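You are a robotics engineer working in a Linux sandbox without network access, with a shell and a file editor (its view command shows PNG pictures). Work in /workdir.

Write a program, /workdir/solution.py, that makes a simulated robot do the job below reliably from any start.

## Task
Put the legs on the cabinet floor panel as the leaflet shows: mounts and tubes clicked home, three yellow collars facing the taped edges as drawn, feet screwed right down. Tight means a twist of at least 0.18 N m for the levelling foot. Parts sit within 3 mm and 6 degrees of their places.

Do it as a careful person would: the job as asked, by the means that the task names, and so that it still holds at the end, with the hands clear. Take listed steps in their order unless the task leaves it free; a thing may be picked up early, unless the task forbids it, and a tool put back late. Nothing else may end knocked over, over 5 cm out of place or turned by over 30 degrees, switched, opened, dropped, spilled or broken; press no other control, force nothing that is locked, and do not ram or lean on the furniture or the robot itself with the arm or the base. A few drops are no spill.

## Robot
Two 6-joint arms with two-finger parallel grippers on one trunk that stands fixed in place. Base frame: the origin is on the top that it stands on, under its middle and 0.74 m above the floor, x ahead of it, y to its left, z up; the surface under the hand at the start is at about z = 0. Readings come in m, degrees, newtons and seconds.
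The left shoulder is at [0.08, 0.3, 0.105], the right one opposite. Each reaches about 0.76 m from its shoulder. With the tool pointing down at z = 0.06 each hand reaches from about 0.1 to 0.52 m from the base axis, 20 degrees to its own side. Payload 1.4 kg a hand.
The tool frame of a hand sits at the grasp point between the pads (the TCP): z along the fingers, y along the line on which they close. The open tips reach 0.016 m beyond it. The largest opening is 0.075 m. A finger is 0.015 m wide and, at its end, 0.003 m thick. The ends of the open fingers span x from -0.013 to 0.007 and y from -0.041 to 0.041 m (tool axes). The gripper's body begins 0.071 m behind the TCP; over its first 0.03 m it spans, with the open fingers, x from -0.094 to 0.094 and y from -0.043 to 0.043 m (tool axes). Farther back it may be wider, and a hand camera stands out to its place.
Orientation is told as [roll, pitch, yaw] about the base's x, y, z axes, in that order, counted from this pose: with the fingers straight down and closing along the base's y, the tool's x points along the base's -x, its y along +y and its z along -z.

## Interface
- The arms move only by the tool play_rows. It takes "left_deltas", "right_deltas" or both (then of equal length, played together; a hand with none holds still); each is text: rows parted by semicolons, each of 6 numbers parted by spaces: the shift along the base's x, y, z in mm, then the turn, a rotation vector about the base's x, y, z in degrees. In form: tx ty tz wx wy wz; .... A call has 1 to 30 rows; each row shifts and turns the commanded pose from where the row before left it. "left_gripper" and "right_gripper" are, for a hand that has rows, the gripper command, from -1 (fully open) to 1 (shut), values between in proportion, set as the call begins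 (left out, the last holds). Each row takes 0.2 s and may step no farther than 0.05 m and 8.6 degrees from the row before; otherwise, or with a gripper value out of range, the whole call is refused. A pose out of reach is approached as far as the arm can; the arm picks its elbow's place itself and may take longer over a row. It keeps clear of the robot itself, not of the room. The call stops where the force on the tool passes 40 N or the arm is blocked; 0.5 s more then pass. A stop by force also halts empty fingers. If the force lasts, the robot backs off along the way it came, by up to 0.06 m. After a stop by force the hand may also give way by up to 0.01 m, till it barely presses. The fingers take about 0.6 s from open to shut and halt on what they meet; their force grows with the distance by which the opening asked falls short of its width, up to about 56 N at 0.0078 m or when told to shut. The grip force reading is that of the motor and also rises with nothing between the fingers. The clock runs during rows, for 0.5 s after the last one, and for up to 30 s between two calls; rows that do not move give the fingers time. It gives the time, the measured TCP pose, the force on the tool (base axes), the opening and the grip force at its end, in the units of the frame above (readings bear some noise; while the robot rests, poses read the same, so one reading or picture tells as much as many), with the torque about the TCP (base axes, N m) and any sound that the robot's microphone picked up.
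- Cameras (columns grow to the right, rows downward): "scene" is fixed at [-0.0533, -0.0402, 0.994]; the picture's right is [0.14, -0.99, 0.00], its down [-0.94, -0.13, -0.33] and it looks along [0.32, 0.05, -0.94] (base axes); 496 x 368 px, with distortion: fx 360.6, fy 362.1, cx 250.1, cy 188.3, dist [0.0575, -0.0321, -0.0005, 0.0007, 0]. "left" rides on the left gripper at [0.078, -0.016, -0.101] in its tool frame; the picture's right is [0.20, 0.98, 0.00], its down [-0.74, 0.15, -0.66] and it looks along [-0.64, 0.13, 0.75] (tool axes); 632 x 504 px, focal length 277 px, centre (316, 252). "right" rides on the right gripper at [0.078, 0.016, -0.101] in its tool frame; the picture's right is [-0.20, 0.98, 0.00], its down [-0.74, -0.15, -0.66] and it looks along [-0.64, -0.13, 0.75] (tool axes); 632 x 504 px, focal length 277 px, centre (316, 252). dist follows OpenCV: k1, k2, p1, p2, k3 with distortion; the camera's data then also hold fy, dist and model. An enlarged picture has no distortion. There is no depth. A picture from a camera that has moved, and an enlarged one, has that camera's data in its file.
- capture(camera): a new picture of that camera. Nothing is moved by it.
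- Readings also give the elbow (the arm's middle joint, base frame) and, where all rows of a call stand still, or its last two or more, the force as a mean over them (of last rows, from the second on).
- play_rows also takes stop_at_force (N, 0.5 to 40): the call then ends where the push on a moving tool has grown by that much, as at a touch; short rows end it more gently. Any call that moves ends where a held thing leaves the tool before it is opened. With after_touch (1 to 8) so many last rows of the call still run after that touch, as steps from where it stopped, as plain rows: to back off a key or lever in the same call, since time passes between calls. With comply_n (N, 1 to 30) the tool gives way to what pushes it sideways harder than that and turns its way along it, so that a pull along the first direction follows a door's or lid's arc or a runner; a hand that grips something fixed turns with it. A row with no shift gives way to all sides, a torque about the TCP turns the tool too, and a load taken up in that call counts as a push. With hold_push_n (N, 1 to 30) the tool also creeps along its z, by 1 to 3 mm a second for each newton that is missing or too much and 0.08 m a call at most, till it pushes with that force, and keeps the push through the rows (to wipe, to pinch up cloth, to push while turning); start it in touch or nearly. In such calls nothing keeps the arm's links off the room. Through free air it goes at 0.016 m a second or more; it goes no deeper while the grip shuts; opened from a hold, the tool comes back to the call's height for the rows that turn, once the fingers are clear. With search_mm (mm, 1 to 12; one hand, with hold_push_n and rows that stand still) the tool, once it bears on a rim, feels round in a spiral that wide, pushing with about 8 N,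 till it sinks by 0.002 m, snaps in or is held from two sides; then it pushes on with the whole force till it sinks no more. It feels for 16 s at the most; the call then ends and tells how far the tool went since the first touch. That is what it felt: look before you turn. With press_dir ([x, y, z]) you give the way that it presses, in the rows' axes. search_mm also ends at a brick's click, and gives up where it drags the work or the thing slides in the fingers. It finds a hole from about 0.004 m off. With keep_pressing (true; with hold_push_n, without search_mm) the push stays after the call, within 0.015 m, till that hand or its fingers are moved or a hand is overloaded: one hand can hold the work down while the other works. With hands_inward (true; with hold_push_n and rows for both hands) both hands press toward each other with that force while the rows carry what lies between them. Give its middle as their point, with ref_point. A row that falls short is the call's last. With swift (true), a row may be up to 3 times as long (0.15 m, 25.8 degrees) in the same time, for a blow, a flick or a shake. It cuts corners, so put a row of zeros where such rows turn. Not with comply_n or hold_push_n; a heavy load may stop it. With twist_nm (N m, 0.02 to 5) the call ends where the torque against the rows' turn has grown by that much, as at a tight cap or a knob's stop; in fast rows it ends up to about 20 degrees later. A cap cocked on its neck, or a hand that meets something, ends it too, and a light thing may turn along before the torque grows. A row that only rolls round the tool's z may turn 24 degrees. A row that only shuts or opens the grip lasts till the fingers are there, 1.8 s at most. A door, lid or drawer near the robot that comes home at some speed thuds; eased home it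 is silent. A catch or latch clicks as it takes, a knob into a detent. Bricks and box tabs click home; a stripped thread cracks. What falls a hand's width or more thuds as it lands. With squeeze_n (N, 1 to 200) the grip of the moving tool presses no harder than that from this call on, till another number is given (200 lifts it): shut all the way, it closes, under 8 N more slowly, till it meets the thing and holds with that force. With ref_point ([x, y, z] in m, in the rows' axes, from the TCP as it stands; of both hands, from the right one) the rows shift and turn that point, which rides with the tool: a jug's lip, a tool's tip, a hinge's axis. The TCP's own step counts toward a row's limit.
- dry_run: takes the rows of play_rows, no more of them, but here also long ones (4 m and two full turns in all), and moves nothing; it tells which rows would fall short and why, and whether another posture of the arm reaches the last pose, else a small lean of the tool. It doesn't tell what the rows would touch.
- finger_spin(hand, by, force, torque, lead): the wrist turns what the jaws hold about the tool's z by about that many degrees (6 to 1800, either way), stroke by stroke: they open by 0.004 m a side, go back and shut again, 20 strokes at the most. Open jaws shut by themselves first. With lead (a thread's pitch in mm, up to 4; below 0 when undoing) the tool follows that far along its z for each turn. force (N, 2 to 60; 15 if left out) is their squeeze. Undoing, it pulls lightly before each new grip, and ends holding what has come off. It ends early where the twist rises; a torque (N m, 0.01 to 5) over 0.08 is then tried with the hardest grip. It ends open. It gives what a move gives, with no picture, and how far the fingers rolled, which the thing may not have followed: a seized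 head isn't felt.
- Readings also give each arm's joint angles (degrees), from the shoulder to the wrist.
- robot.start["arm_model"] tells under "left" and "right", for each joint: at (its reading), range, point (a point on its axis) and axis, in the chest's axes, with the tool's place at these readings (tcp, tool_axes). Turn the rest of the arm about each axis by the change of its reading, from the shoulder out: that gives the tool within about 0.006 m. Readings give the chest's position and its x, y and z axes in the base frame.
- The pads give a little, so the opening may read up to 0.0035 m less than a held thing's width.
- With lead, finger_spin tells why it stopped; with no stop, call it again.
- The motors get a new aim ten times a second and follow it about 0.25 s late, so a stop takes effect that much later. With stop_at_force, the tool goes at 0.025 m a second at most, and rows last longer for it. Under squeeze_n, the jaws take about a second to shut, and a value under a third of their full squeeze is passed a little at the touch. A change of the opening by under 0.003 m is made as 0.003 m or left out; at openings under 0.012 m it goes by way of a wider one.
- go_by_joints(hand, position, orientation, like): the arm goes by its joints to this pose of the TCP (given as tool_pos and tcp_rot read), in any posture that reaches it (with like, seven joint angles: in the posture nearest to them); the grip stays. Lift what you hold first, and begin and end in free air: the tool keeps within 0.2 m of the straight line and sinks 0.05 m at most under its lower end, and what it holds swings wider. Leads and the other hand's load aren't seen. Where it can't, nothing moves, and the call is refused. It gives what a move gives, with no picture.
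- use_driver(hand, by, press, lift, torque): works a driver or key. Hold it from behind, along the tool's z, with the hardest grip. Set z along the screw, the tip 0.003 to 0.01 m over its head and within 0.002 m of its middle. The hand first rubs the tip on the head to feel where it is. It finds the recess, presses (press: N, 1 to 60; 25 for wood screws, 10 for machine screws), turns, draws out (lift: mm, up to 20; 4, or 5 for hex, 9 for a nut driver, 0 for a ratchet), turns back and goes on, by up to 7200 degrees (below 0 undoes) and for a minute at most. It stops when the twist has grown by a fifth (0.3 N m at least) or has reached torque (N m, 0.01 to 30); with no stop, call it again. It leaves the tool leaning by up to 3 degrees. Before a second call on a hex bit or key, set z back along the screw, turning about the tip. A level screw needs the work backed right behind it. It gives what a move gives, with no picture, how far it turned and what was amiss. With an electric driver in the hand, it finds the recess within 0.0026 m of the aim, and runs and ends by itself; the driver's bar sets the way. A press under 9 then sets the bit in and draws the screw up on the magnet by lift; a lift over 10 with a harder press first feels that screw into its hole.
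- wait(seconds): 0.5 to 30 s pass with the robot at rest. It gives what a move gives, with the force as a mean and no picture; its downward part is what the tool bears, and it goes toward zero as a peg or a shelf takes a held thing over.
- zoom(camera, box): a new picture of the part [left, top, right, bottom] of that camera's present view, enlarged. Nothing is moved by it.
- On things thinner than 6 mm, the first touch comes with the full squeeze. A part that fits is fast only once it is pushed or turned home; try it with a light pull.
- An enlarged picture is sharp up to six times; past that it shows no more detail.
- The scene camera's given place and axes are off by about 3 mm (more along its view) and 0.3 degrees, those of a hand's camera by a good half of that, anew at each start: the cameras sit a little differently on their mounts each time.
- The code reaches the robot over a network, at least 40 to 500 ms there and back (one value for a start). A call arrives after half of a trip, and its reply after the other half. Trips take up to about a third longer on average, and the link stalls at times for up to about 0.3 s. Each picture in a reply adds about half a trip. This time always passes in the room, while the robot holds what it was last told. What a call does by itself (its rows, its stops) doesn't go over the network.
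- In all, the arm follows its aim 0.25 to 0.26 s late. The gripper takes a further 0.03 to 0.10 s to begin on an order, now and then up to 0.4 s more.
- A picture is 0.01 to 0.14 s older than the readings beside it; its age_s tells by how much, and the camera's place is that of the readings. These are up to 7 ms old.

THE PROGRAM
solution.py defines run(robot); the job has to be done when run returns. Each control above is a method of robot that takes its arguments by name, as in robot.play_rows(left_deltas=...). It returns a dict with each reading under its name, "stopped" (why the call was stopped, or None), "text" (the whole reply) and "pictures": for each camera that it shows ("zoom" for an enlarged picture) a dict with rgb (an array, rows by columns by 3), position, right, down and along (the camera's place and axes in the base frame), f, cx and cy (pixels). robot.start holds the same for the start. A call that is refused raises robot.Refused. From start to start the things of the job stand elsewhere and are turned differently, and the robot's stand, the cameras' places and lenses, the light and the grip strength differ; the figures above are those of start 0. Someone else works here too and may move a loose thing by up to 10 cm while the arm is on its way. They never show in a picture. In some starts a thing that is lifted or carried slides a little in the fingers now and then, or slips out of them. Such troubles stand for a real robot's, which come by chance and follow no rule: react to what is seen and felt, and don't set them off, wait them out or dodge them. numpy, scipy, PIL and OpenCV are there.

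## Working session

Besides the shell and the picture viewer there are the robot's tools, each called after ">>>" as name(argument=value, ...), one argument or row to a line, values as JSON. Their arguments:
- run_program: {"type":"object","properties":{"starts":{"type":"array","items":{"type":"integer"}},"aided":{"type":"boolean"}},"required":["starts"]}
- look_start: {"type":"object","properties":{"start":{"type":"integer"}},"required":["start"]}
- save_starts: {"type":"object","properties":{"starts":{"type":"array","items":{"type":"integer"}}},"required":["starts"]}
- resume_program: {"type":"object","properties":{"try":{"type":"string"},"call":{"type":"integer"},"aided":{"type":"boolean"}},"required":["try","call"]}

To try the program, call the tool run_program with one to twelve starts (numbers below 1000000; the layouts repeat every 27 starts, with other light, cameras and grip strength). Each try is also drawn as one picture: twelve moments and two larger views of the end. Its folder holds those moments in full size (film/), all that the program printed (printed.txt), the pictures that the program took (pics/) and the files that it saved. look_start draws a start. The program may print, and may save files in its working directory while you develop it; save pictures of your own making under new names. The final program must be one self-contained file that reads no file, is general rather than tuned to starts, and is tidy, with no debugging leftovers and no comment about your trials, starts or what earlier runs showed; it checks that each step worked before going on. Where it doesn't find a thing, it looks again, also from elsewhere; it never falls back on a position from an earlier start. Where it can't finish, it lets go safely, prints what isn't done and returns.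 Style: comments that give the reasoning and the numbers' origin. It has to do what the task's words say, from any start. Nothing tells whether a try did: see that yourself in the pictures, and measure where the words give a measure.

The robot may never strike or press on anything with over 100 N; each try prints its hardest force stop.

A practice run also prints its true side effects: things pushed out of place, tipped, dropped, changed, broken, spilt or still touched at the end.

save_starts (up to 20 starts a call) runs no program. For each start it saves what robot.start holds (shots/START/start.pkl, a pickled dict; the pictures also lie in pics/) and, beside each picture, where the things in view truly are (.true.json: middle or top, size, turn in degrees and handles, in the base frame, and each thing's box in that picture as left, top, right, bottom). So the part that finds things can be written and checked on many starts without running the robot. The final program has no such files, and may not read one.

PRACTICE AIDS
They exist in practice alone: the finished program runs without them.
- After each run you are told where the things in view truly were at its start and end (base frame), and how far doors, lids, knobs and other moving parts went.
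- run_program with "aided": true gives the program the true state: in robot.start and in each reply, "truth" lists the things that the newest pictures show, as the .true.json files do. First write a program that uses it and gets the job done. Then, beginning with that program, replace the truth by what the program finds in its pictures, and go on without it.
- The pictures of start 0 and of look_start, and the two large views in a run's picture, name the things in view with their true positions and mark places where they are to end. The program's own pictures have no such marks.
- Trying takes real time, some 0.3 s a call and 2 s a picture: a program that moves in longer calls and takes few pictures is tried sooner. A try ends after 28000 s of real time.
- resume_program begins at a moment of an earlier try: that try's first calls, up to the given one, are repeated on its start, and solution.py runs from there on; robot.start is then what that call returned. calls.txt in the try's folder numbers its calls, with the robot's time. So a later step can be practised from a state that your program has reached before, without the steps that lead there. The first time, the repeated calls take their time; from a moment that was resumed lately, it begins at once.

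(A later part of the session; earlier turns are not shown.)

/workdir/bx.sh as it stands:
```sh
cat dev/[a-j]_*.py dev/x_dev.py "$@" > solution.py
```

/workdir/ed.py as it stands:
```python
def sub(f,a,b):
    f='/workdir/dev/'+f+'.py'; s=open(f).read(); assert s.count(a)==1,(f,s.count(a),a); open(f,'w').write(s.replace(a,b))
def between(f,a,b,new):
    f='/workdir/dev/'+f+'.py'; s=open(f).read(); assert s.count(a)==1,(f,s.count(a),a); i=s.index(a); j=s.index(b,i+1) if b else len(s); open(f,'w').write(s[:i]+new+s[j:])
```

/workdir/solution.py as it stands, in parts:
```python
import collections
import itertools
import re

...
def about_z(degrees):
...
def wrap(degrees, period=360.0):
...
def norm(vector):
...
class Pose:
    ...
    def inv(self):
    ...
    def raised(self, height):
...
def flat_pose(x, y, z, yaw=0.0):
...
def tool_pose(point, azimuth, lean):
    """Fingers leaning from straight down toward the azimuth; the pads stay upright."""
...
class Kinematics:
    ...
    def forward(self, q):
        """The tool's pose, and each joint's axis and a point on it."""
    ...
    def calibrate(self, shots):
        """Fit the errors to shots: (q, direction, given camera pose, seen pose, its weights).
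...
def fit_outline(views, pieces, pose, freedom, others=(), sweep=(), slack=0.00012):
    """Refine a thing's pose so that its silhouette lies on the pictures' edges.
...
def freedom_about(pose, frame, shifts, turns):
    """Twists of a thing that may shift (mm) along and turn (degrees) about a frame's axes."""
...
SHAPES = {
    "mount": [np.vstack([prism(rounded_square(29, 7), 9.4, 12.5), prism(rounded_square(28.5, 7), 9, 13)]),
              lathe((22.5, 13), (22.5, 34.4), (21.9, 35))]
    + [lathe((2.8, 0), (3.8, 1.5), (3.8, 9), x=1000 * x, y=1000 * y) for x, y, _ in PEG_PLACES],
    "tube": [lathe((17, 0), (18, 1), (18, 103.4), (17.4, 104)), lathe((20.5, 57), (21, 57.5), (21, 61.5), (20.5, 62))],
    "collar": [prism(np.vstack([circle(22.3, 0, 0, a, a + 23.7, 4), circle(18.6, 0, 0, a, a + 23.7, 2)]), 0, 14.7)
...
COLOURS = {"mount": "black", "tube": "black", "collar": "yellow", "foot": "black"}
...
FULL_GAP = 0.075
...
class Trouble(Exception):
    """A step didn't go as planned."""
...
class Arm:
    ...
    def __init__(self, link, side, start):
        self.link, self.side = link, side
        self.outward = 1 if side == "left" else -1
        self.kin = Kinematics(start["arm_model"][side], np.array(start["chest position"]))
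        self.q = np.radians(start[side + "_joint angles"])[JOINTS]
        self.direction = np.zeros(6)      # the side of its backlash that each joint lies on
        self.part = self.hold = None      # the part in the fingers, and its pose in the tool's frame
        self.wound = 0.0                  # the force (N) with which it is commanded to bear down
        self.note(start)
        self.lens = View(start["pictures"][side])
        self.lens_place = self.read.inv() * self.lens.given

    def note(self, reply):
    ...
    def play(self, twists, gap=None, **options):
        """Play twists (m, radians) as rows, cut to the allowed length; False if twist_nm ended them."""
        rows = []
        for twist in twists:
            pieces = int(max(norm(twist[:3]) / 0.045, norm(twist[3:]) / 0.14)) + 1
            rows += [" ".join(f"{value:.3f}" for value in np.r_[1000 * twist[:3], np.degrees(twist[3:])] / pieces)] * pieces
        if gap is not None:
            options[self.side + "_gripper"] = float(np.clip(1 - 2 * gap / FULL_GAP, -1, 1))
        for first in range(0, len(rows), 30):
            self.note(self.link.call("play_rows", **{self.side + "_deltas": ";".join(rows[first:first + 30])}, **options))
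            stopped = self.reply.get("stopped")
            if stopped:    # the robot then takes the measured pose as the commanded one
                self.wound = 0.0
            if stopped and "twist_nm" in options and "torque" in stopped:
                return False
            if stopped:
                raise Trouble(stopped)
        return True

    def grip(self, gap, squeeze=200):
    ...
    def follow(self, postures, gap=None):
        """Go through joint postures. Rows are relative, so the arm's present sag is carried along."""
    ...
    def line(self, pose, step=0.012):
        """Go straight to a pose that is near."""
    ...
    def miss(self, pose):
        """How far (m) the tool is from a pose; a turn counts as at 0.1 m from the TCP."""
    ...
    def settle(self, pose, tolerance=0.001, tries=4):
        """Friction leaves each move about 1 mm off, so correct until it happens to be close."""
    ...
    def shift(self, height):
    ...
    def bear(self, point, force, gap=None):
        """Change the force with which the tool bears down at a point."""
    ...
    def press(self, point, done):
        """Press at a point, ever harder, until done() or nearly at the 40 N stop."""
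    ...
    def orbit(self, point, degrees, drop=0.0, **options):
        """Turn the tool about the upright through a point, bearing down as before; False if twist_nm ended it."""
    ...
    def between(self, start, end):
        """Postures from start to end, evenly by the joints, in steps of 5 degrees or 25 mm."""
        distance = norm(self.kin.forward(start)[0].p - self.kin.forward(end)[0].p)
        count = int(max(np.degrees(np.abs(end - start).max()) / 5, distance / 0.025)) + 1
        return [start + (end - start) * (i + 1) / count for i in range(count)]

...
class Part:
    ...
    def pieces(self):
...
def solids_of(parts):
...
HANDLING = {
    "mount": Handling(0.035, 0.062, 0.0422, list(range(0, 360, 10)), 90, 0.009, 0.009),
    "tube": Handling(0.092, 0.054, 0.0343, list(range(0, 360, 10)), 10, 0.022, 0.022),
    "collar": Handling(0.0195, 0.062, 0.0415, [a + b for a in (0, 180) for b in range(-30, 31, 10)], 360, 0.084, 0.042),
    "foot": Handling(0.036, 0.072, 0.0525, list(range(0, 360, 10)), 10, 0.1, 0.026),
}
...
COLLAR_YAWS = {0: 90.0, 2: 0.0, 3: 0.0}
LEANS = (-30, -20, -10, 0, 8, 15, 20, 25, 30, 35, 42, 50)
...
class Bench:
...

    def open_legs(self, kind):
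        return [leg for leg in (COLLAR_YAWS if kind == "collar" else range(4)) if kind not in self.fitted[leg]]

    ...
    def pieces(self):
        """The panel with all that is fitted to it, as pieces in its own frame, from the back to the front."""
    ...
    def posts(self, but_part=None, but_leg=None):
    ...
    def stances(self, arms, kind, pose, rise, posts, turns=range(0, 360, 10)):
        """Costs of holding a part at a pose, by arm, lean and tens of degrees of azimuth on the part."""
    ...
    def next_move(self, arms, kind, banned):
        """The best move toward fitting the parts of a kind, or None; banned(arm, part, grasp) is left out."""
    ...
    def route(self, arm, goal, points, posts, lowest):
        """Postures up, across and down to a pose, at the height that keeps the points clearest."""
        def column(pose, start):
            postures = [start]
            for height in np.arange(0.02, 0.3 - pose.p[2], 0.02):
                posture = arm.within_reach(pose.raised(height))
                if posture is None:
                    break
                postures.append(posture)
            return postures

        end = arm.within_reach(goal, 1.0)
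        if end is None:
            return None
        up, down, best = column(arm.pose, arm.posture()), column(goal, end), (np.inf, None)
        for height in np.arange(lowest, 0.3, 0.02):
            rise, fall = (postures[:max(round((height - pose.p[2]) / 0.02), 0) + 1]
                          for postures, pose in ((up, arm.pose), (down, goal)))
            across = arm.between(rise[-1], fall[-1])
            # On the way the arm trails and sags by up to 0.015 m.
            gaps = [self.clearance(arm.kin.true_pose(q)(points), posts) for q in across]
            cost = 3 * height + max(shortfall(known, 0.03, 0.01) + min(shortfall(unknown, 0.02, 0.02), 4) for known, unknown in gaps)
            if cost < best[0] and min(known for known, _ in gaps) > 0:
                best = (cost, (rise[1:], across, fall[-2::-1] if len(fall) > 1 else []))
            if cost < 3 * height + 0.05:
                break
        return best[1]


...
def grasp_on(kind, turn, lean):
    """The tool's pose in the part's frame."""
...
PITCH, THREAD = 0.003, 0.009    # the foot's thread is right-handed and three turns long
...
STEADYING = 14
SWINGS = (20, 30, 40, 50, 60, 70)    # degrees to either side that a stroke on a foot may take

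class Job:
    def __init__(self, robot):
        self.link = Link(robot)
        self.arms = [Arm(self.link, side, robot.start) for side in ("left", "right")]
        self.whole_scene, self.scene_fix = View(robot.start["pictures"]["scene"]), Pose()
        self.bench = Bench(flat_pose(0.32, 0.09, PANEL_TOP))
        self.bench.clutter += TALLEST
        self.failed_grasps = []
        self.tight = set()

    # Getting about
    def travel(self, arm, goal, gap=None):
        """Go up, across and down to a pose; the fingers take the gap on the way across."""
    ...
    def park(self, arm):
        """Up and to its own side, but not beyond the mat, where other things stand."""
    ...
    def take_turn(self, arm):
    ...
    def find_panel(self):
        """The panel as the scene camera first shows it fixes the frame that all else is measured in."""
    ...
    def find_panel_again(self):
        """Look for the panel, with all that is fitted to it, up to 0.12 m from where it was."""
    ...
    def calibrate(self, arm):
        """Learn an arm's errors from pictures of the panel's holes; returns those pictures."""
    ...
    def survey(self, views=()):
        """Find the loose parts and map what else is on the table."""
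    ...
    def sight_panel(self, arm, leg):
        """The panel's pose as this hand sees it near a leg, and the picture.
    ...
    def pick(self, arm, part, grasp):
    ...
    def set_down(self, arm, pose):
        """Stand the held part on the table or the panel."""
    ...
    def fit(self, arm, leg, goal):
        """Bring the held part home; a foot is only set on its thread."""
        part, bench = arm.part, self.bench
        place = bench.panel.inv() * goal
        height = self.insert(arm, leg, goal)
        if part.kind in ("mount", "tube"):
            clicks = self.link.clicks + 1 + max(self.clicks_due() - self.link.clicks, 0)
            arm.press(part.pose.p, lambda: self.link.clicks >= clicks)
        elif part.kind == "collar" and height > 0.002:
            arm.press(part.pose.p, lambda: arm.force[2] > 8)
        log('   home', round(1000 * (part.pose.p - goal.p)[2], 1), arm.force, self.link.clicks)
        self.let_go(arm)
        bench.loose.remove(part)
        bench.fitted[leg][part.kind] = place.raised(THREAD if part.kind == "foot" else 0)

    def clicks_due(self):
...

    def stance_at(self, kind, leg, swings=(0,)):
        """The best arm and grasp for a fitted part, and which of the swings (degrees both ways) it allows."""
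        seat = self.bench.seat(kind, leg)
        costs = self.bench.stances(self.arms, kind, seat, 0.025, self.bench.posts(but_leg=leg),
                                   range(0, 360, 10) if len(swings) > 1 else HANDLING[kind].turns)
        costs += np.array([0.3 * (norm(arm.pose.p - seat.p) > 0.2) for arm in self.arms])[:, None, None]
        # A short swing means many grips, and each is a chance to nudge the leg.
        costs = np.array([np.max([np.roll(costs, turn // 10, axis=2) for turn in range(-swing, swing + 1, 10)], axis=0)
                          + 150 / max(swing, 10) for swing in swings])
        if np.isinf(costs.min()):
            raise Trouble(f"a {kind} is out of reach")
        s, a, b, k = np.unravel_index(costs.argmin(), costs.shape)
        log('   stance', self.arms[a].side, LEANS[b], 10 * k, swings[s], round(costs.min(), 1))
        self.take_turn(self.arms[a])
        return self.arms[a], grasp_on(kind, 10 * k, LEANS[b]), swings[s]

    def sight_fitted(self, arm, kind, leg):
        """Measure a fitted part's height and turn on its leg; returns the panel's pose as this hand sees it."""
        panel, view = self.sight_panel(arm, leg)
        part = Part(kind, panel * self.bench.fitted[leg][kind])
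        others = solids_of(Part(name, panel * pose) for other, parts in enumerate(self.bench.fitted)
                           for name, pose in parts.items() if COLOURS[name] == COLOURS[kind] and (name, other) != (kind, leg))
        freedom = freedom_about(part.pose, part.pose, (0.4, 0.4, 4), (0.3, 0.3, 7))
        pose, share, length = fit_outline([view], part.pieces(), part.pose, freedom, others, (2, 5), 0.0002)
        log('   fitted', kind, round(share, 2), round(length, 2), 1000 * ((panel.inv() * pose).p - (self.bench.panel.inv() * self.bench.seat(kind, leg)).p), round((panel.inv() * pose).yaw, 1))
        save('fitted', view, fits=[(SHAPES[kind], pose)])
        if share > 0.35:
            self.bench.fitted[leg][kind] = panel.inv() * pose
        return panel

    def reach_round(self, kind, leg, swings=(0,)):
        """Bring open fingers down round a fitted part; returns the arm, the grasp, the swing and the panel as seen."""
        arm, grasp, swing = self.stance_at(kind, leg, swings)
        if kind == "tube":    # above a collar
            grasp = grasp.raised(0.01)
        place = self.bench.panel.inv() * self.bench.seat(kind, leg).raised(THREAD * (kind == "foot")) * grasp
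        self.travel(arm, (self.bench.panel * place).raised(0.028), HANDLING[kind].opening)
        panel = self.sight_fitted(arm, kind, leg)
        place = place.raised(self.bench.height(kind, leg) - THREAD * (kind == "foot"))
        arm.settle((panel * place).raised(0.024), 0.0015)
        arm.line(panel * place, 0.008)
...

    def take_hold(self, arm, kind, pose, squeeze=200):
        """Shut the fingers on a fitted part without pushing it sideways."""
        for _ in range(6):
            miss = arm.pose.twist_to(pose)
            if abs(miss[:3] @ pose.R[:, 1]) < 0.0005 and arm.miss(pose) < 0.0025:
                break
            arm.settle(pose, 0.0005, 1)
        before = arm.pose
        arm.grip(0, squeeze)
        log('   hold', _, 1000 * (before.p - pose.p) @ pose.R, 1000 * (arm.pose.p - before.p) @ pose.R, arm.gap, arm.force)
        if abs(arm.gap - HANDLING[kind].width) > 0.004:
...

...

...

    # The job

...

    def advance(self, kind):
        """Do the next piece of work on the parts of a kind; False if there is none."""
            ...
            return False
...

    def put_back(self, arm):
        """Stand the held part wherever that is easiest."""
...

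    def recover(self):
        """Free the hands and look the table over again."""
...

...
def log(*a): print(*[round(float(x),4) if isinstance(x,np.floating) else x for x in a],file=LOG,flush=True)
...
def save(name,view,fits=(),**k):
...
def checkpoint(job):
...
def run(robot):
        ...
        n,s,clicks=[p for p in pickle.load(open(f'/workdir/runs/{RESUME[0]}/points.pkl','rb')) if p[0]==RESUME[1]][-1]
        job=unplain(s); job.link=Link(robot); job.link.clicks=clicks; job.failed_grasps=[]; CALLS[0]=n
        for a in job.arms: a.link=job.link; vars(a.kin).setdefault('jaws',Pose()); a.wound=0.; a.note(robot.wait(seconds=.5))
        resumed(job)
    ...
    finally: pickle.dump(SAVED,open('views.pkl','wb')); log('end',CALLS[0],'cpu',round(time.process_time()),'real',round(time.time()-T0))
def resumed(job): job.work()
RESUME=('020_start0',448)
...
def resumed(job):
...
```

View /workdir/v/a.png

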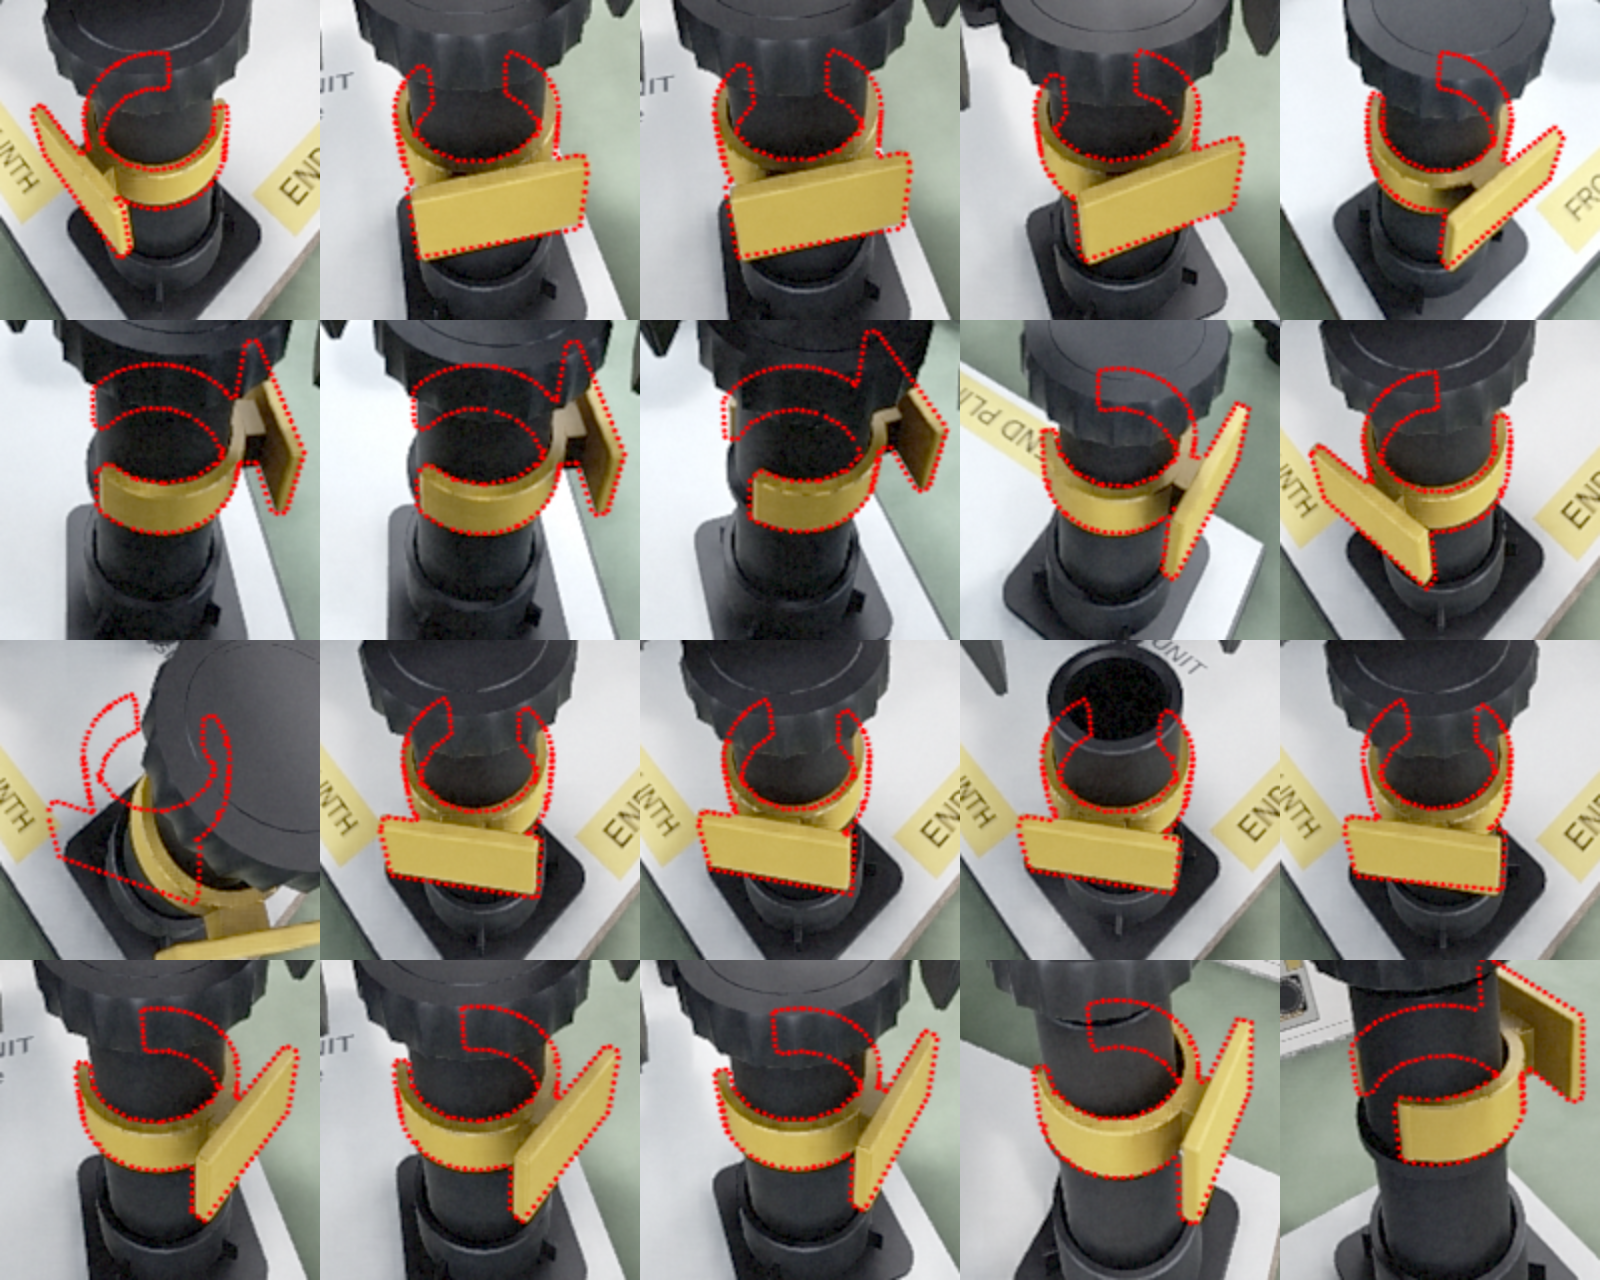

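```bash
cd /workdir; python3 lv.py 027 3 0.8 '^(795|844|883)panel|^8[1-4].survey[0-2]$'
```

```text
(no output)
```

View /workdir/v/a.png

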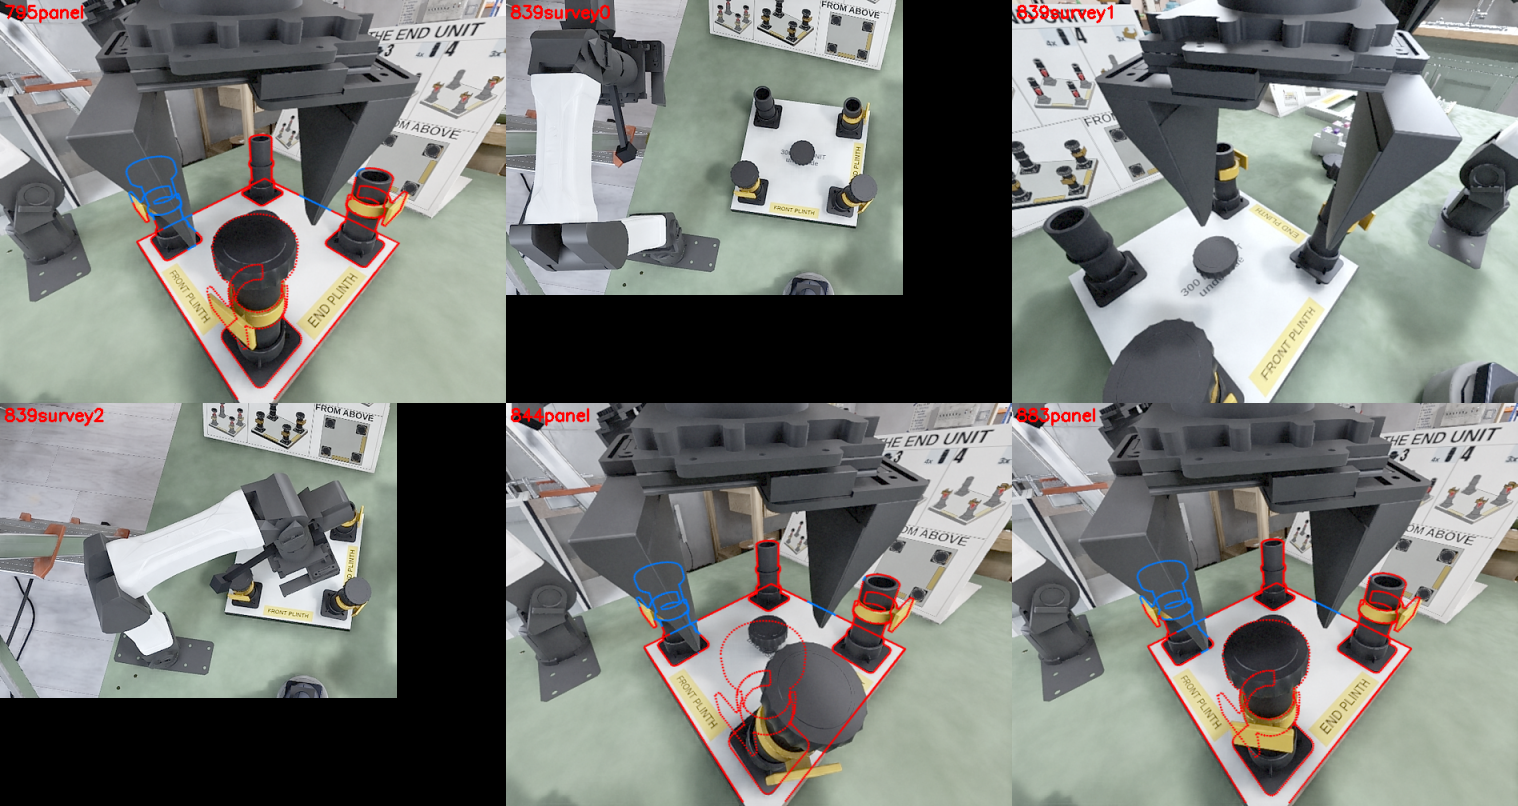

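```bash
cd /workdir; cp -r dev old/dev_0900; python3 - <<'E'
from ed import *
sub('f_arm','''        self.wound = 0.0                  # the force (N) with which it is commanded to bear down
''','''        self.wound = 0.0                  # the force (N) with which it is commanded to bear down
        self.opening = FULL_GAP           # the gap at which the fingers last stood open
''')
sub('f_arm','''            options[self.side + "_gripper"] = float(np.clip(1 - 2 * gap / FULL_GAP, -1, 1))
''','''            options[self.side + "_gripper"] = float(np.clip(1 - 2 * gap / FULL_GAP, -1, 1))
            self.opening = gap or self.opening
''')
sub('f_arm','''        distance = norm(self.kin.forward(start)[0].p''','''        if end is None:
            raise Trouble("a pose is out of reach")
        distance = norm(self.kin.forward(start)[0].p''')
sub('i_job','''        self.tight = set()
''','''        self.tight, self.aligned = set(), set()    # legs whose foot is tight, whose collar was seen to be right
        self.last_leg = 0
        self.doubts = set()
''')
between('i_job','    def stance_at(self','    def take_hold(','''    def stance_at(self, kind, leg, swings=(0,)):
        """The best arm and grasp for a fitted part, and which of the swings (degrees both ways) it allows."""
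        pose = self.bench.upright(kind, leg)
        costs = self.bench.stances(self.arms, kind, pose, 0.025, self.bench.posts(but_leg=leg), HANDLING[kind].turns)
        # A short swing means many grips, and each is a chance to nudge the leg.
        costs = np.array([np.max([np.roll(costs, turn // 10, axis=2) for turn in range(-swing, swing + 1, 10)], axis=0)
                          + 150 / max(swing, 10) for swing in swings])
        if np.isinf(costs.min()):
            raise Trouble(f"a {kind} is out of reach")
        s, a, b, k = np.unravel_index(costs.argmin(), costs.shape)
        log('   stance', self.arms[a].side, LEANS[b], 10 * k, swings[s], round(costs.min(), 1))
        self.take_turn(self.arms[a])
        return self.arms[a], grasp_on(kind, 10 * k, LEANS[b]), swings[s]

    def sight_fitted(self, arm, kind, leg):
        """Measure a fitted part's height and turn. Returns the motion that takes things from their
        places on the bench to where this hand sees them, and how much of the part's outline agreed."""
        bench = self.bench
        panel, view = self.sight_panel(arm, leg)
        part = Part(kind, panel * bench.fitted[leg][kind])
        others = solids_of(Part(name, panel * pose) for other, parts in enumerate(bench.fitted) for name, pose in parts.items()
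                           if name == "foot" != kind or (COLOURS[name] == COLOURS[kind] and (name, other) != (kind, leg)))
        fits = []
        for turn in (0, 35, -35, 70, -70, 105, -105, 140, -140, 180) if kind == "collar" else (0,):
            start = part.pose * flat_pose(0, 0, 0, turn)
            freedom = freedom_about(start, start, (0.5, 0.5, 3), (0.6, 0.6, 7))
            fits.append(fit_outline([view], part.pieces(), start, freedom, others, (2, 5), 0.0002))
            if fits[0][1] > 0.6:
                break
        pose, share, length = max(fits, key=lambda fit: fit[1])
        log('   fitted', kind, leg, round(share, 2), round(length, 2), 1000 * ((panel.inv() * pose).p - (bench.panel.inv() * bench.seat(kind, leg)).p), round((panel.inv() * pose).yaw, 1))
        save('fitted', view, fits=[(SHAPES[kind], pose)])
        if share > 0.55:
            bench.fitted[leg][kind] = panel.inv() * pose
        return panel * bench.panel.inv(), share

    def reach_round(self, kind, leg, swings=(0,)):
        """Bring open fingers down round a fitted part; returns the arm, the grasp and the swing."""
        arm, grasp, swing = self.stance_at(kind, leg, swings)
        if kind == "tube":    # above a collar
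            grasp = grasp.raised(0.01)
        self.last_leg = leg
        self.aligned.discard(leg)
        self.travel(arm, (self.bench.upright(kind, leg) * grasp).raised(0.028), HANDLING[kind].opening)
        seen, share = self.sight_fitted(arm, kind, leg)
        if share < 0.2:
            raise Trouble(f"a fitted {kind} isn't in its place")
        target = seen * self.bench.upright(kind, leg) * grasp
        arm.settle(target.raised(0.024), 0.0015)
        arm.line(target, 0.008)
        return arm, grasp, swing

''')
between('i_job','    def take_hold(','    # The job','''    def take_hold(self, arm, kind, leg, grasp, squeeze=200):
        """Shut the fingers on a fitted part without pushing it sideways; returns a point on its axis.

        The picture is taken in the very posture of the grip, where the arm's errors cancel best."""
        pose = self.sight_fitted(arm, kind, leg)[0] * self.bench.upright(kind, leg) * grasp
        for _ in range(6):
            if abs((pose.p - arm.pose.p) @ pose.R[:, 1]) < 0.0005 and arm.miss(pose) < 0.0025:
                break
            arm.settle(pose, 0.0005, 1)
        log('   aimed', _, 1000 * (arm.pose.p - pose.p) @ pose.R)
        arm.grip(0, squeeze)
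        log('   hold', 1000 * (arm.pose.p - pose.p) @ pose.R, arm.gap, arm.force)
        if abs(arm.gap - HANDLING[kind].width) > 0.004:
            raise Trouble(f"the fingers missed a fitted {kind}")
        return pose.p

    def stroke(self, arm, leg, grasp, swing, twist):
        """Grip a foot at swing degrees and turn it clockwise to minus that; False if the twist (N m) ended it."""
        bench, grasp = self.bench, flat_pose(0, 0, 0, swing) * grasp
        start = bench.upright("foot", leg) * grasp
        arm.orbit(arm.pose.p, wrap(start.yaw - arm.pose.yaw), arm.pose.p[2] - start.p[2])
        # With 22 N the pads slid down at a twist of 0.85 N m.
        axis = self.take_hold(arm, "foot", leg, grasp, 35)
        arm.bear(axis, STEADYING)
        yaw = arm.pose.yaw
        free = arm.orbit(axis, -2 * swing, PITCH * swing / 180, twist_nm=twist)
        turned = wrap(yaw - arm.pose.yaw - swing) + swing
        height = bench.height("foot", leg)
        bench.fitted[leg]["foot"] = bench.fitted[leg]["foot"].raised(np.clip(height - PITCH * turned / 360, 0, THREAD) - height)
        log('   stroke', round(turned), free, arm.force, arm.torque, 1000 * (arm.pose.p - axis), self.link.clicks)
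        return free

    def release_foot(self, arm):
        """Open as the push is taken off: sooner the hand would drop, later the leg would stand unsteadied."""
        arm.bear(arm.pose.p, 0.0, HANDLING["foot"].opening)

    def screw(self, leg):
        """Screw a foot down by strokes round its axis, and tighten it."""
        arm, grasp, swing = self.reach_round("foot", leg, SWINGS)
        for _ in range(900 // swing):    # five turns
            tight = not self.stroke(arm, leg, grasp, swing, 0.22) and self.tighten(arm)
            self.release_foot(arm)
            if self.link.clicks < self.clicks_due():
                return
            if tight:
                self.sight_fitted(arm, "foot", leg)
                if self.bench.height("foot", leg) < 0.0025:
                    self.tight.add(leg)
                    return
                break
        self.unscrew(leg)
        raise Trouble("a foot didn't go right down")

    def tighten(self, arm):
        """Turn on through the last 15 degrees, which take about 0.3 N m, till the foot stops.

        In small steps, since the wrist adds 0.17 N m for each degree that the foot doesn't follow."""
        axis = arm.pose.p
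        arm.bear(axis, STEADYING)
        for _ in range(24):
            arm.orbit(axis, -1.3)
            log('      tighten', arm.torque, arm.force, round(arm.pose.yaw, 1))
            if arm.torque[2] > 0.42:
                return True
        return False

    def unscrew(self, leg):
        """Screw a foot out and stand it on the table."""
        bench = self.bench
        arm, grasp, swing = self.reach_round("foot", leg, SWINGS)
        self.tight.discard(leg)
        if bench.height("foot", leg) > THREAD - 0.001:    # it won't turn back from the very start of its thread
            self.stroke(arm, leg, grasp, swing, 0.22)
        # Half a turn more than its height asks for makes sure that the thread is free.
        for _ in range(int((180 + 360 * (THREAD - bench.height("foot", leg)) / PITCH) / (2 * swing)) + 1):
            self.release_foot(arm)
            if not self.stroke(arm, leg, grasp, -swing, 0.6):
                break
        arm.orbit(arm.pose.p, wrap((bench.upright("foot", leg) * grasp).yaw - arm.pose.yaw))
        arm.bear(arm.pose.p, 0.0)
        foot = Part("foot", arm.pose * grasp.inv())
        for _ in range(8):    # a foot that is still fast would pull the leg out
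            arm.shift(0.004)
            if arm.force[2] < -4:
                raise Trouble("a foot doesn't come off")
        arm.part, arm.hold = foot, grasp.inv()
        del bench.fitted[leg]["foot"]
        bench.loose.append(foot)
        self.put_back(arm)

    def press_leg(self, leg):
        """Press a leg home again. Through a foot the catch doesn't take, so that comes off first."""
        fitted = self.bench.fitted[leg]
        if "foot" in fitted:
            self.unscrew(leg)
        kind = "tube" if "tube" in fitted else "mount"
        arm, grasp, _ = self.reach_round(kind, leg)
        arm.press(self.take_hold(arm, kind, leg, grasp), lambda: self.link.clicks >= self.clicks_due())
        arm.grip(HANDLING[kind].opening)
        for name in fitted:
            fitted[name] = fitted[name].raised(-self.bench.height(name, leg))

    def secure(self):
        """Press legs until as many catches have been heard to take as there are."""
        for leg in sorted(range(4), key=lambda leg: (leg != self.last_leg, "foot" in self.bench.fitted[leg])):
            if self.link.clicks < self.clicks_due() and self.bench.fitted[leg]:
                self.press_leg(leg)
        if self.link.clicks < self.clicks_due():
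            self.doubts.add("a mount or tube wasn't heard to click home")
        self.link.clicks = self.clicks_due()

    def collar_error(self, leg):
        """Look at a collar from up to three sides; the degrees by which it is turned from its place."""
        bench, errors = self.bench, []
        seat = bench.seat("collar", leg)
        arm = min(self.arms, key=lambda arm: norm(seat.p - arm.kin.base))
        self.take_turn(arm)
        for turn in (-40, 0, 40):
            azimuth = arm.azimuth(seat.p) + turn * arm.outward
            self.travel(arm, tool_pose(seat.p * [1, 1, 0] + about_z(azimuth) @ [-0.03, 0, 0.18], azimuth, 20), FULL_GAP)
            if self.sight_fitted(arm, "collar", leg)[1] > 0.55:
                errors.append(wrap(bench.fitted[leg]["collar"].yaw - COLLAR_YAWS[leg]))
                if abs(errors[0]) < 2:
                    break
        if not errors:
            raise Trouble("a fitted collar can't be made out")
        return np.median(errors)

    def align(self, leg):
        """See that a collar is down and faces its edge, and set it right if it doesn't.

        Of the 6 degrees allowed, 2 go to the measurement; less still before the foot is in the way."""
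        bench, error = self.bench, self.collar_error(leg)
        log('   collar', leg, round(error, 1), round(1000 * bench.height("collar", leg), 1))
        if abs(error) < (4.5 if "foot" in bench.fitted[leg] else 3) and bench.height("collar", leg) < 0.0028:
            self.aligned.add(leg)
            return
        if "foot" in bench.fitted[leg]:
            self.unscrew(leg)
        bench.fitted[leg]["collar"] = flat_pose(*bench.fitted[leg]["collar"].p, COLLAR_YAWS[leg] + error)
        arm, grasp, _ = self.reach_round("collar", leg)
        axis = self.take_hold(arm, "collar", leg, grasp, 20)
        arm.press(axis, lambda: arm.force[2] > 5)
        error = (error + wrap(bench.fitted[leg]["collar"].yaw - COLLAR_YAWS[leg])) / 2
        arm.orbit(axis, -np.clip(error, -30, 30))
        arm.grip(HANDLING["collar"].opening)
        bench.fitted[leg]["collar"] = (bench.panel.inv() * bench.seat("collar", leg)
                                       * flat_pose(0, 0, 0, error - np.clip(error, -30, 30)))

''')
between('i_job','    def advance(self','    def put_back(','''    def carry(self, kind):
        """Fit a part of a kind, or else bring one to where it can be fitted from."""
        move = self.bench.next_move(self.arms, kind, self.has_failed)
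        if move is None:
            raise Trouble(f"there is no {kind} within reach")
        log('MOVE', kind, move.leg, move.arm.side, round(move.cost, 1), 1000 * move.part.pose.p, 'lean', round(np.degrees(np.arccos(-move.grasp.R[2, 2]))), 't', move.arm.reply['time'])
        self.take_turn(move.arm)
        self.pick(move.arm, move.part, move.grasp)
        if move.leg is None:
            self.set_down(move.arm, move.goal)
        else:
            self.fit(move.arm, move.leg, move.goal)

    def wanting(self):
        """What is still to be done, in the leaflet's order: (what is wrong, the remedy, its arguments)."""
        bench = self.bench
        jobs = [("a catch is open", self.secure, ())] if self.link.clicks < self.clicks_due() else []
        for kind in HANDLING:
            if kind == "foot":
                jobs += [("a foot isn't tight", self.screw, (leg,)) for leg in range(4)
                         if "foot" in bench.fitted[leg] and leg not in self.tight]
                jobs += [("a collar isn't checked", self.align, (leg,)) for leg in COLLAR_YAWS
                         if "collar" in bench.fitted[leg] and leg not in self.aligned]
            jobs += [(f"a {kind} isn't fitted", self.carry, (kind,)) for _ in bench.open_legs(kind)]
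        return jobs

''')
between('i_job','    def recover(self',None,'''    def free_hands(self):
        for arm in self.arms:
            arm.bear(arm.pose.p, 0.0)
            if arm.part and arm.gap < HANDLING[arm.part.kind].width - 0.012:
                arm.part = None
            if not arm.part:
                arm.grip(arm.opening)
            self.park(arm)

    def recover(self):
        """Free the hands and look the table over again."""
        self.free_hands()
        self.find_panel_again()
        for arm in self.arms:
            if arm.part:
                self.put_back(arm)
        self.survey()

    def prepare(self):
        """Find the panel, learn the arms' errors from it, and find the parts."""
        for arm in self.arms:
            if arm.pose.p[2] < 0.15:    # the hands start low among the parts
                arm.line(tool_pose(arm.pose.p + [-0.03, 0, 0.06], 0, 15))
            arm.kin.errors = arm.kin.ERROR_MEAN.copy()
            arm.note(arm.reply)
            self.park(arm)
        self.find_panel()
        views, panel = [], self.bench.panel
        for arm in self.arms:
            views += self.calibrate(arm)
            self.park(arm)
        self.find_panel_again()
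        if norm(self.bench.panel.p - panel.p) > 0.004:
            raise Trouble("the panel was moved")
        self.bench.panel = panel
        self.survey(views)
        self.prepared = True

    def work(self):
        """Take the next wanting step until none is left; after a trouble, look again first."""
        shaken, troubles = False, 0
        for _ in range(MOST_STEPS):
            checkpoint(self)
            try:
                if not self.prepared:
                    self.prepare()
                elif shaken:
                    self.recover()
                shaken = False
                if not self.wanting():
                    return
                _, remedy, arguments = self.wanting()[0]
                remedy(*arguments)
            except Trouble as trouble:
                print(f"Looking again: {trouble}.")
                log('TROUBLE', trouble)
                shaken, troubles = True, troubles + 1
                if troubles > MOST_TROUBLES:
                    return

    def finish(self):
        """Put down what is held, take the hands clear and tell how the job stands."""
        for arm in self.arms:
            for step in (lambda: arm.part and self.put_back(arm), lambda: arm.part or arm.grip(arm.opening), lambda: self.park(arm)):
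                with contextlib.suppress(Trouble):
                    step()
        faults = sorted(self.doubts | {fault for fault, _, _ in self.wanting()})
        print(f"Not done: {'; '.join(faults)}." if faults else "Done: four legs are clicked home, with their collars and tight feet.")


def run(robot):
    job = Job(robot)
    job.work()
    job.finish()
''')
sub('i_job','''        self.last_leg = 0
''','''        self.prepared, self.last_leg = False, 0
''')
sub('i_job','''SWINGS = (''','''MOST_STEPS, MOST_TROUBLES = 90, 10    # the job takes about 30 steps
SWINGS = (''')
sub('i_job','''        place = bench.panel.inv() * goal
        height = self.insert''','''        place, self.last_leg = bench.panel.inv() * goal, leg
        height = self.insert''')
sub('a_geom','import collections\n','import collections\nimport contextlib\n')
sub('h_plan','''    def open_legs(self''','''    def upright(self, kind, leg):
        """A fitted part's pose, taken to be on the leg's axis; only a collar's turn matters."""
        turn = self.fitted[leg][kind].yaw - COLLAR_YAWS[leg] if kind == "collar" else 0.0
        return self.seat(kind, leg) * flat_pose(0, 0, self.height(kind, leg), turn)

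    def open_legs(self''')
sub('x_dev',"def resumed(job): job.work()","def resumed(job): job.work(); job.finish()")
sub('x_dev',"a.wound=0.; ","a.wound=0.; vars(a).setdefault('opening',.075); ")
sub('x_dev',"job.failed_grasps=[]; ","job.failed_grasps=[]; [vars(job).setdefault(*kv) for kv in dict(prepared=True,aligned=set(),doubts=set(),last_leg=0).items()]; ")
E
sh bx.sh; python3 -c "import solution"; python3 -m pyflakes solution.py 2>&1 | head; rm -f log.txt
```

```text
python3.13: No module named pyflakes
```

>>> run_program(
  starts=[1,2,3],
)

```text
start 1: the program ran to its end; ended at 780 s after 460 calls; force stops 0; side effects: legs leg4 is still touched; picture: runs/028_start1/film.png
truly, at the start (base frame, m): cabinet floor panel middle [0.345, 0.148, 0.009], turned -87.0 degrees; plinth collar middle [0.406, 0.336, 0.012], turned -71.0 degrees; plinth collar middle [0.404, 0.423, 0.012], turned -111.0 degrees; plinth collar middle [0.478, 0.378, 0.012], turned -4.0 degrees; leg mount middle [0.157, 0.302, 0.018], turned -100.0 degrees; leg tube middle [0.388, -0.037, 0.052], turned -99.0 degrees; levelling foot middle [0.144, 0.007, 0.021], turned -105.0 degrees; leg mount middle [0.151, 0.44, 0.018], turned -114.0 degrees; leg tube middle [0.389, -0.166, 0.052], turned -85.0 degrees; levelling foot middle [0.123, -0.114, 0.021], turned -95.0 degrees; leg mount middle [0.271, 0.346, 0.018], turned -59.0 degrees; leg tube middle [0.451, -0.032, 0.052], turned -96.0 degrees; levelling foot middle [0.299, -0.044, 0.021], turned -104.0 degrees; leg mount middle [0.248, 0.456, 0.018], turned -83.0 degrees; leg tube middle [0.591, -0.072, 0.052], turned -56.0 degrees; levelling foot middle [0.213, -0.079, 0.021], turned -60.0 degrees
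truly, at the end (base frame, m): cabinet floor panel middle [0.336, 0.139, 0.009], turned -90.0 degrees; plinth collar middle [0.406, 0.336, 0.012], turned -71.0 degrees; plinth collar middle [0.404, 0.423, 0.012], turned -111.0 degrees; plinth collar middle [0.478, 0.378, 0.012], turned -4.0 degrees; leg mount middle [0.249, 0.231, 0.027], turned 180.0 degrees; leg tube middle [0.425, 0.231, 0.074], turned -81.0 degrees; levelling foot middle [0.144, 0.007, 0.021], turned -105.0 degrees; leg mount middle [0.249, 0.047, 0.027], turned 90.0 degrees; leg tube middle [0.249, 0.047, 0.074], turned -49.0 degrees; levelling foot middle [0.123, -0.114, 0.021], turned -95.0 degrees; leg mount middle [0.425, 0.231, 0.027], turned -90.0 degrees; leg tube middle [0.249, 0.231, 0.074], turned -76.0 degrees; levelling foot middle [0.299, -0.044, 0.021], turned -104.0 degrees; leg mount middle [0.236, -0.325, 0.142], turned 127.0 degrees; leg tube middle [0.254, -0.327, 0.186], turned -91.0 degrees; levelling foot middle [0.213, -0.079, 0.021], turned -60.0 degrees
Looking again: stopped in row 4 (right hand): the arm was blocked; the commanded pose is now the measured one.
Looking again: the right hand is held up 11 mm short.
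Looking again: the right hand is held up 11 mm short.
Looking again: the right hand is held up 10 mm short.
Looking again: the right hand is held up 11 mm short.
Looking again: the right hand is held up 11 mm short.
Looking again: the right hand is held up 11 mm short.
Looking again: the right hand is held up 10 mm short.
Looking again: the right hand is held up 11 mm short.
Looking again: the right hand is held up 10 mm short.
Looking again: the right hand is held up 10 mm short.
Not done: a collar isn't fitted; a foot isn't fitted; a tube isn't fitted.

start 2: the program ran to its end; ended at 2282 s after 1455 calls; force stops 0; side effects: none; picture: runs/028_start2/film.png
truly, at the start (base frame, m): cabinet floor panel middle [0.313, 0.137, 0.009], turned -85.0 degrees; plinth collar middle [0.38, 0.326, 0.012], turned -85.0 degrees; plinth collar middle [0.446, 0.436, 0.012], turned -106.0 degrees; plinth collar middle [0.469, 0.329, 0.012], turned 12.0 degrees; leg mount middle [0.183, 0.347, 0.018], turned -62.0 degrees; leg tube middle [0.378, -0.046, 0.052], turned -93.0 degrees; levelling foot middle [0.189, -0.058, 0.021], turned -99.0 degrees; leg mount middle [0.167, 0.442, 0.018], turned -120.0 degrees; leg tube middle [0.381, -0.109, 0.052], turned -101.0 degrees; levelling foot middle [0.089, -0.098, 0.021], turned -60.0 degrees; leg mount middle [0.293, 0.349, 0.018], turned -93.0 degrees; leg tube middle [0.471, -0.049, 0.052], turned -119.0 degrees; levelling foot middle [0.289, -0.061, 0.021], turned -89.0 degrees; leg mount middle [0.305, 0.437, 0.018], turned -73.0 degrees; leg tube middle [0.549, -0.047, 0.052], turned -52.0 degrees; levelling foot middle [0.25, -0.162, 0.021], turned -111.0 degrees
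truly, at the end (base frame, m): cabinet floor panel middle [0.316, 0.138, 0.009], turned -85.0 degrees; plinth collar middle [0.23, 0.038, 0.096], turned -86.0 degrees; plinth collar middle [0.214, 0.222, 0.096], turned -86.0 degrees; plinth collar middle [0.412, 0.048, 0.096], turned 5.0 degrees; leg mount middle [0.237, 0.039, 0.027], turned -175.0 degrees; leg tube middle [0.393, 0.233, 0.083], turned -54.0 degrees; levelling foot middle [0.316, 0.136, 0.039], turned 62.0 degrees; leg mount middle [0.413, 0.054, 0.027], turned 95.0 degrees; leg tube middle [0.237, 0.039, 0.074], turned -112.0 degrees; levelling foot middle [0.221, 0.222, 0.121], turned 1.0 degrees; leg mount middle [0.393, 0.233, 0.036], turned -77.0 degrees; leg tube middle [0.413, 0.054, 0.074], turned -101.0 degrees; levelling foot middle [0.237, 0.039, 0.121], turned -69.0 degrees; leg mount middle [0.221, 0.222, 0.027], turned -85.0 degrees; leg tube middle [0.221, 0.222, 0.074], turned -6.0 degrees; levelling foot middle [0.25, -0.162, 0.021], turned -111.0 degrees
Looking again: stopped in row 5 (left hand): the held thing left the tool; the commanded pose is now the measured one.
Looking again: a collar isn't where it was.
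Looking again: the fingers missed a collar.
Looking again: a foot doesn't come off.
Looking again: stopped in row 3 (left hand): the arm was blocked; the commanded pose is now the measured one.
Looking again: stopped in row 3 (left hand): the arm was blocked; the commanded pose is now the measured one.
Looking again: stopped in row 3 (left hand): the arm was blocked; the commanded pose is now the measured one.
Looking again: stopped in row 3 (left hand): the arm was blocked; the commanded pose is now the measured one.
Looking again: stopped in row 3 (left hand): the arm was blocked; the commanded pose is now the measured one.
Looking again: stopped in row 3 (left hand): the arm was blocked; the commanded pose is now the measured one.
Looking again: stopped in row 1 (left hand): the arm was blocked; the commanded pose is now the measured one.
Not done: a catch is open; a collar isn't checked; a foot isn't fitted.

start 3: the program ran to its end; ended at 797 s after 531 calls; force stops 0; side effects: none; picture: runs/028_start3/film.png
truly, at the start (base frame, m): cabinet floor panel middle [0.35, 0.036, 0.009], turned -88.0 degrees; plinth collar middle [0.412, 0.243, 0.012], turned -76.0 degrees; plinth collar middle [0.437, 0.351, 0.012], turned -120.0 degrees; plinth collar middle [0.492, 0.231, 0.012], turned 3.0 degrees; leg mount middle [0.123, 0.195, 0.018], turned -97.0 degrees; leg tube middle [0.383, -0.159, 0.052], turned -81.0 degrees; levelling foot middle [0.122, -0.12, 0.021], turned -70.0 degrees; leg mount middle [0.21, 0.281, 0.018], turned -106.0 degrees; leg tube middle [0.393, -0.256, 0.052], turned -94.0 degrees; levelling foot middle [0.206, -0.229, 0.021], turned -105.0 degrees; leg mount middle [0.311, 0.243, 0.018], turned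 -82.0 degrees; leg tube middle [0.469, -0.145, 0.052], turned -106.0 degrees; levelling foot middle [0.306, -0.164, 0.021], turned -90.0 degrees; leg mount middle [0.319, 0.326, 0.018], turned -83.0 degrees; leg tube middle [0.497, -0.229, 0.052], turned -75.0 degrees; levelling foot middle [0.305, -0.257, 0.021], turned -87.0 degrees
truly, at the end (base frame, m): cabinet floor panel middle [0.351, 0.036, 0.009], turned -88.0 degrees; plinth collar middle [0.412, 0.243, 0.012], turned -76.0 degrees; plinth collar middle [0.437, 0.351, 0.012], turned -120.0 degrees; plinth collar middle [0.492, 0.231, 0.012], turned 3.0 degrees; leg mount middle [0.123, 0.195, 0.018], turned -97.0 degrees; leg tube middle [0.383, -0.159, 0.052], turned -81.0 degrees; levelling foot middle [0.122, -0.12, 0.021], turned -70.0 degrees; leg mount middle [0.26, 0.125, 0.027], turned -178.0 degrees; leg tube middle [0.393, -0.256, 0.052], turned -94.0 degrees; levelling foot middle [0.206, -0.229, 0.021], turned -105.0 degrees; leg mount middle [0.436, 0.132, 0.027], turned -89.0 degrees; leg tube middle [0.469, -0.145, 0.052], turned -106.0 degrees; levelling foot middle [0.306, -0.164, 0.021], turned -90.0 degrees; leg mount middle [0.267, -0.059, 0.027], turned -178.0 degrees; leg tube middle [0.497, -0.229, 0.052], turned -75.0 degrees; levelling foot middle [0.305, -0.257, 0.021], turned -87.0 degrees
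Looking again: the right hand is held up 35 mm short.
Looking again: the right hand is held up 8 mm short.
Looking again: the right hand is held up 25 mm short.
Looking again: the right hand is held up 31 mm short.
Looking again: the right hand is held up 13 mm short.
Looking again: the right hand is held up 44 mm short.
Looking again: the right hand is held up 10 mm short.
Looking again: the right hand is held up 10 mm short.
Looking again: the right hand is held up 32 mm short.
Looking again: the right hand is held up 36 mm short.
Looking again: the right hand is held up 30 mm short.
Not done: a collar isn't fitted; a foot isn't fitted; a mount isn't fitted; a tube isn't fitted.
```

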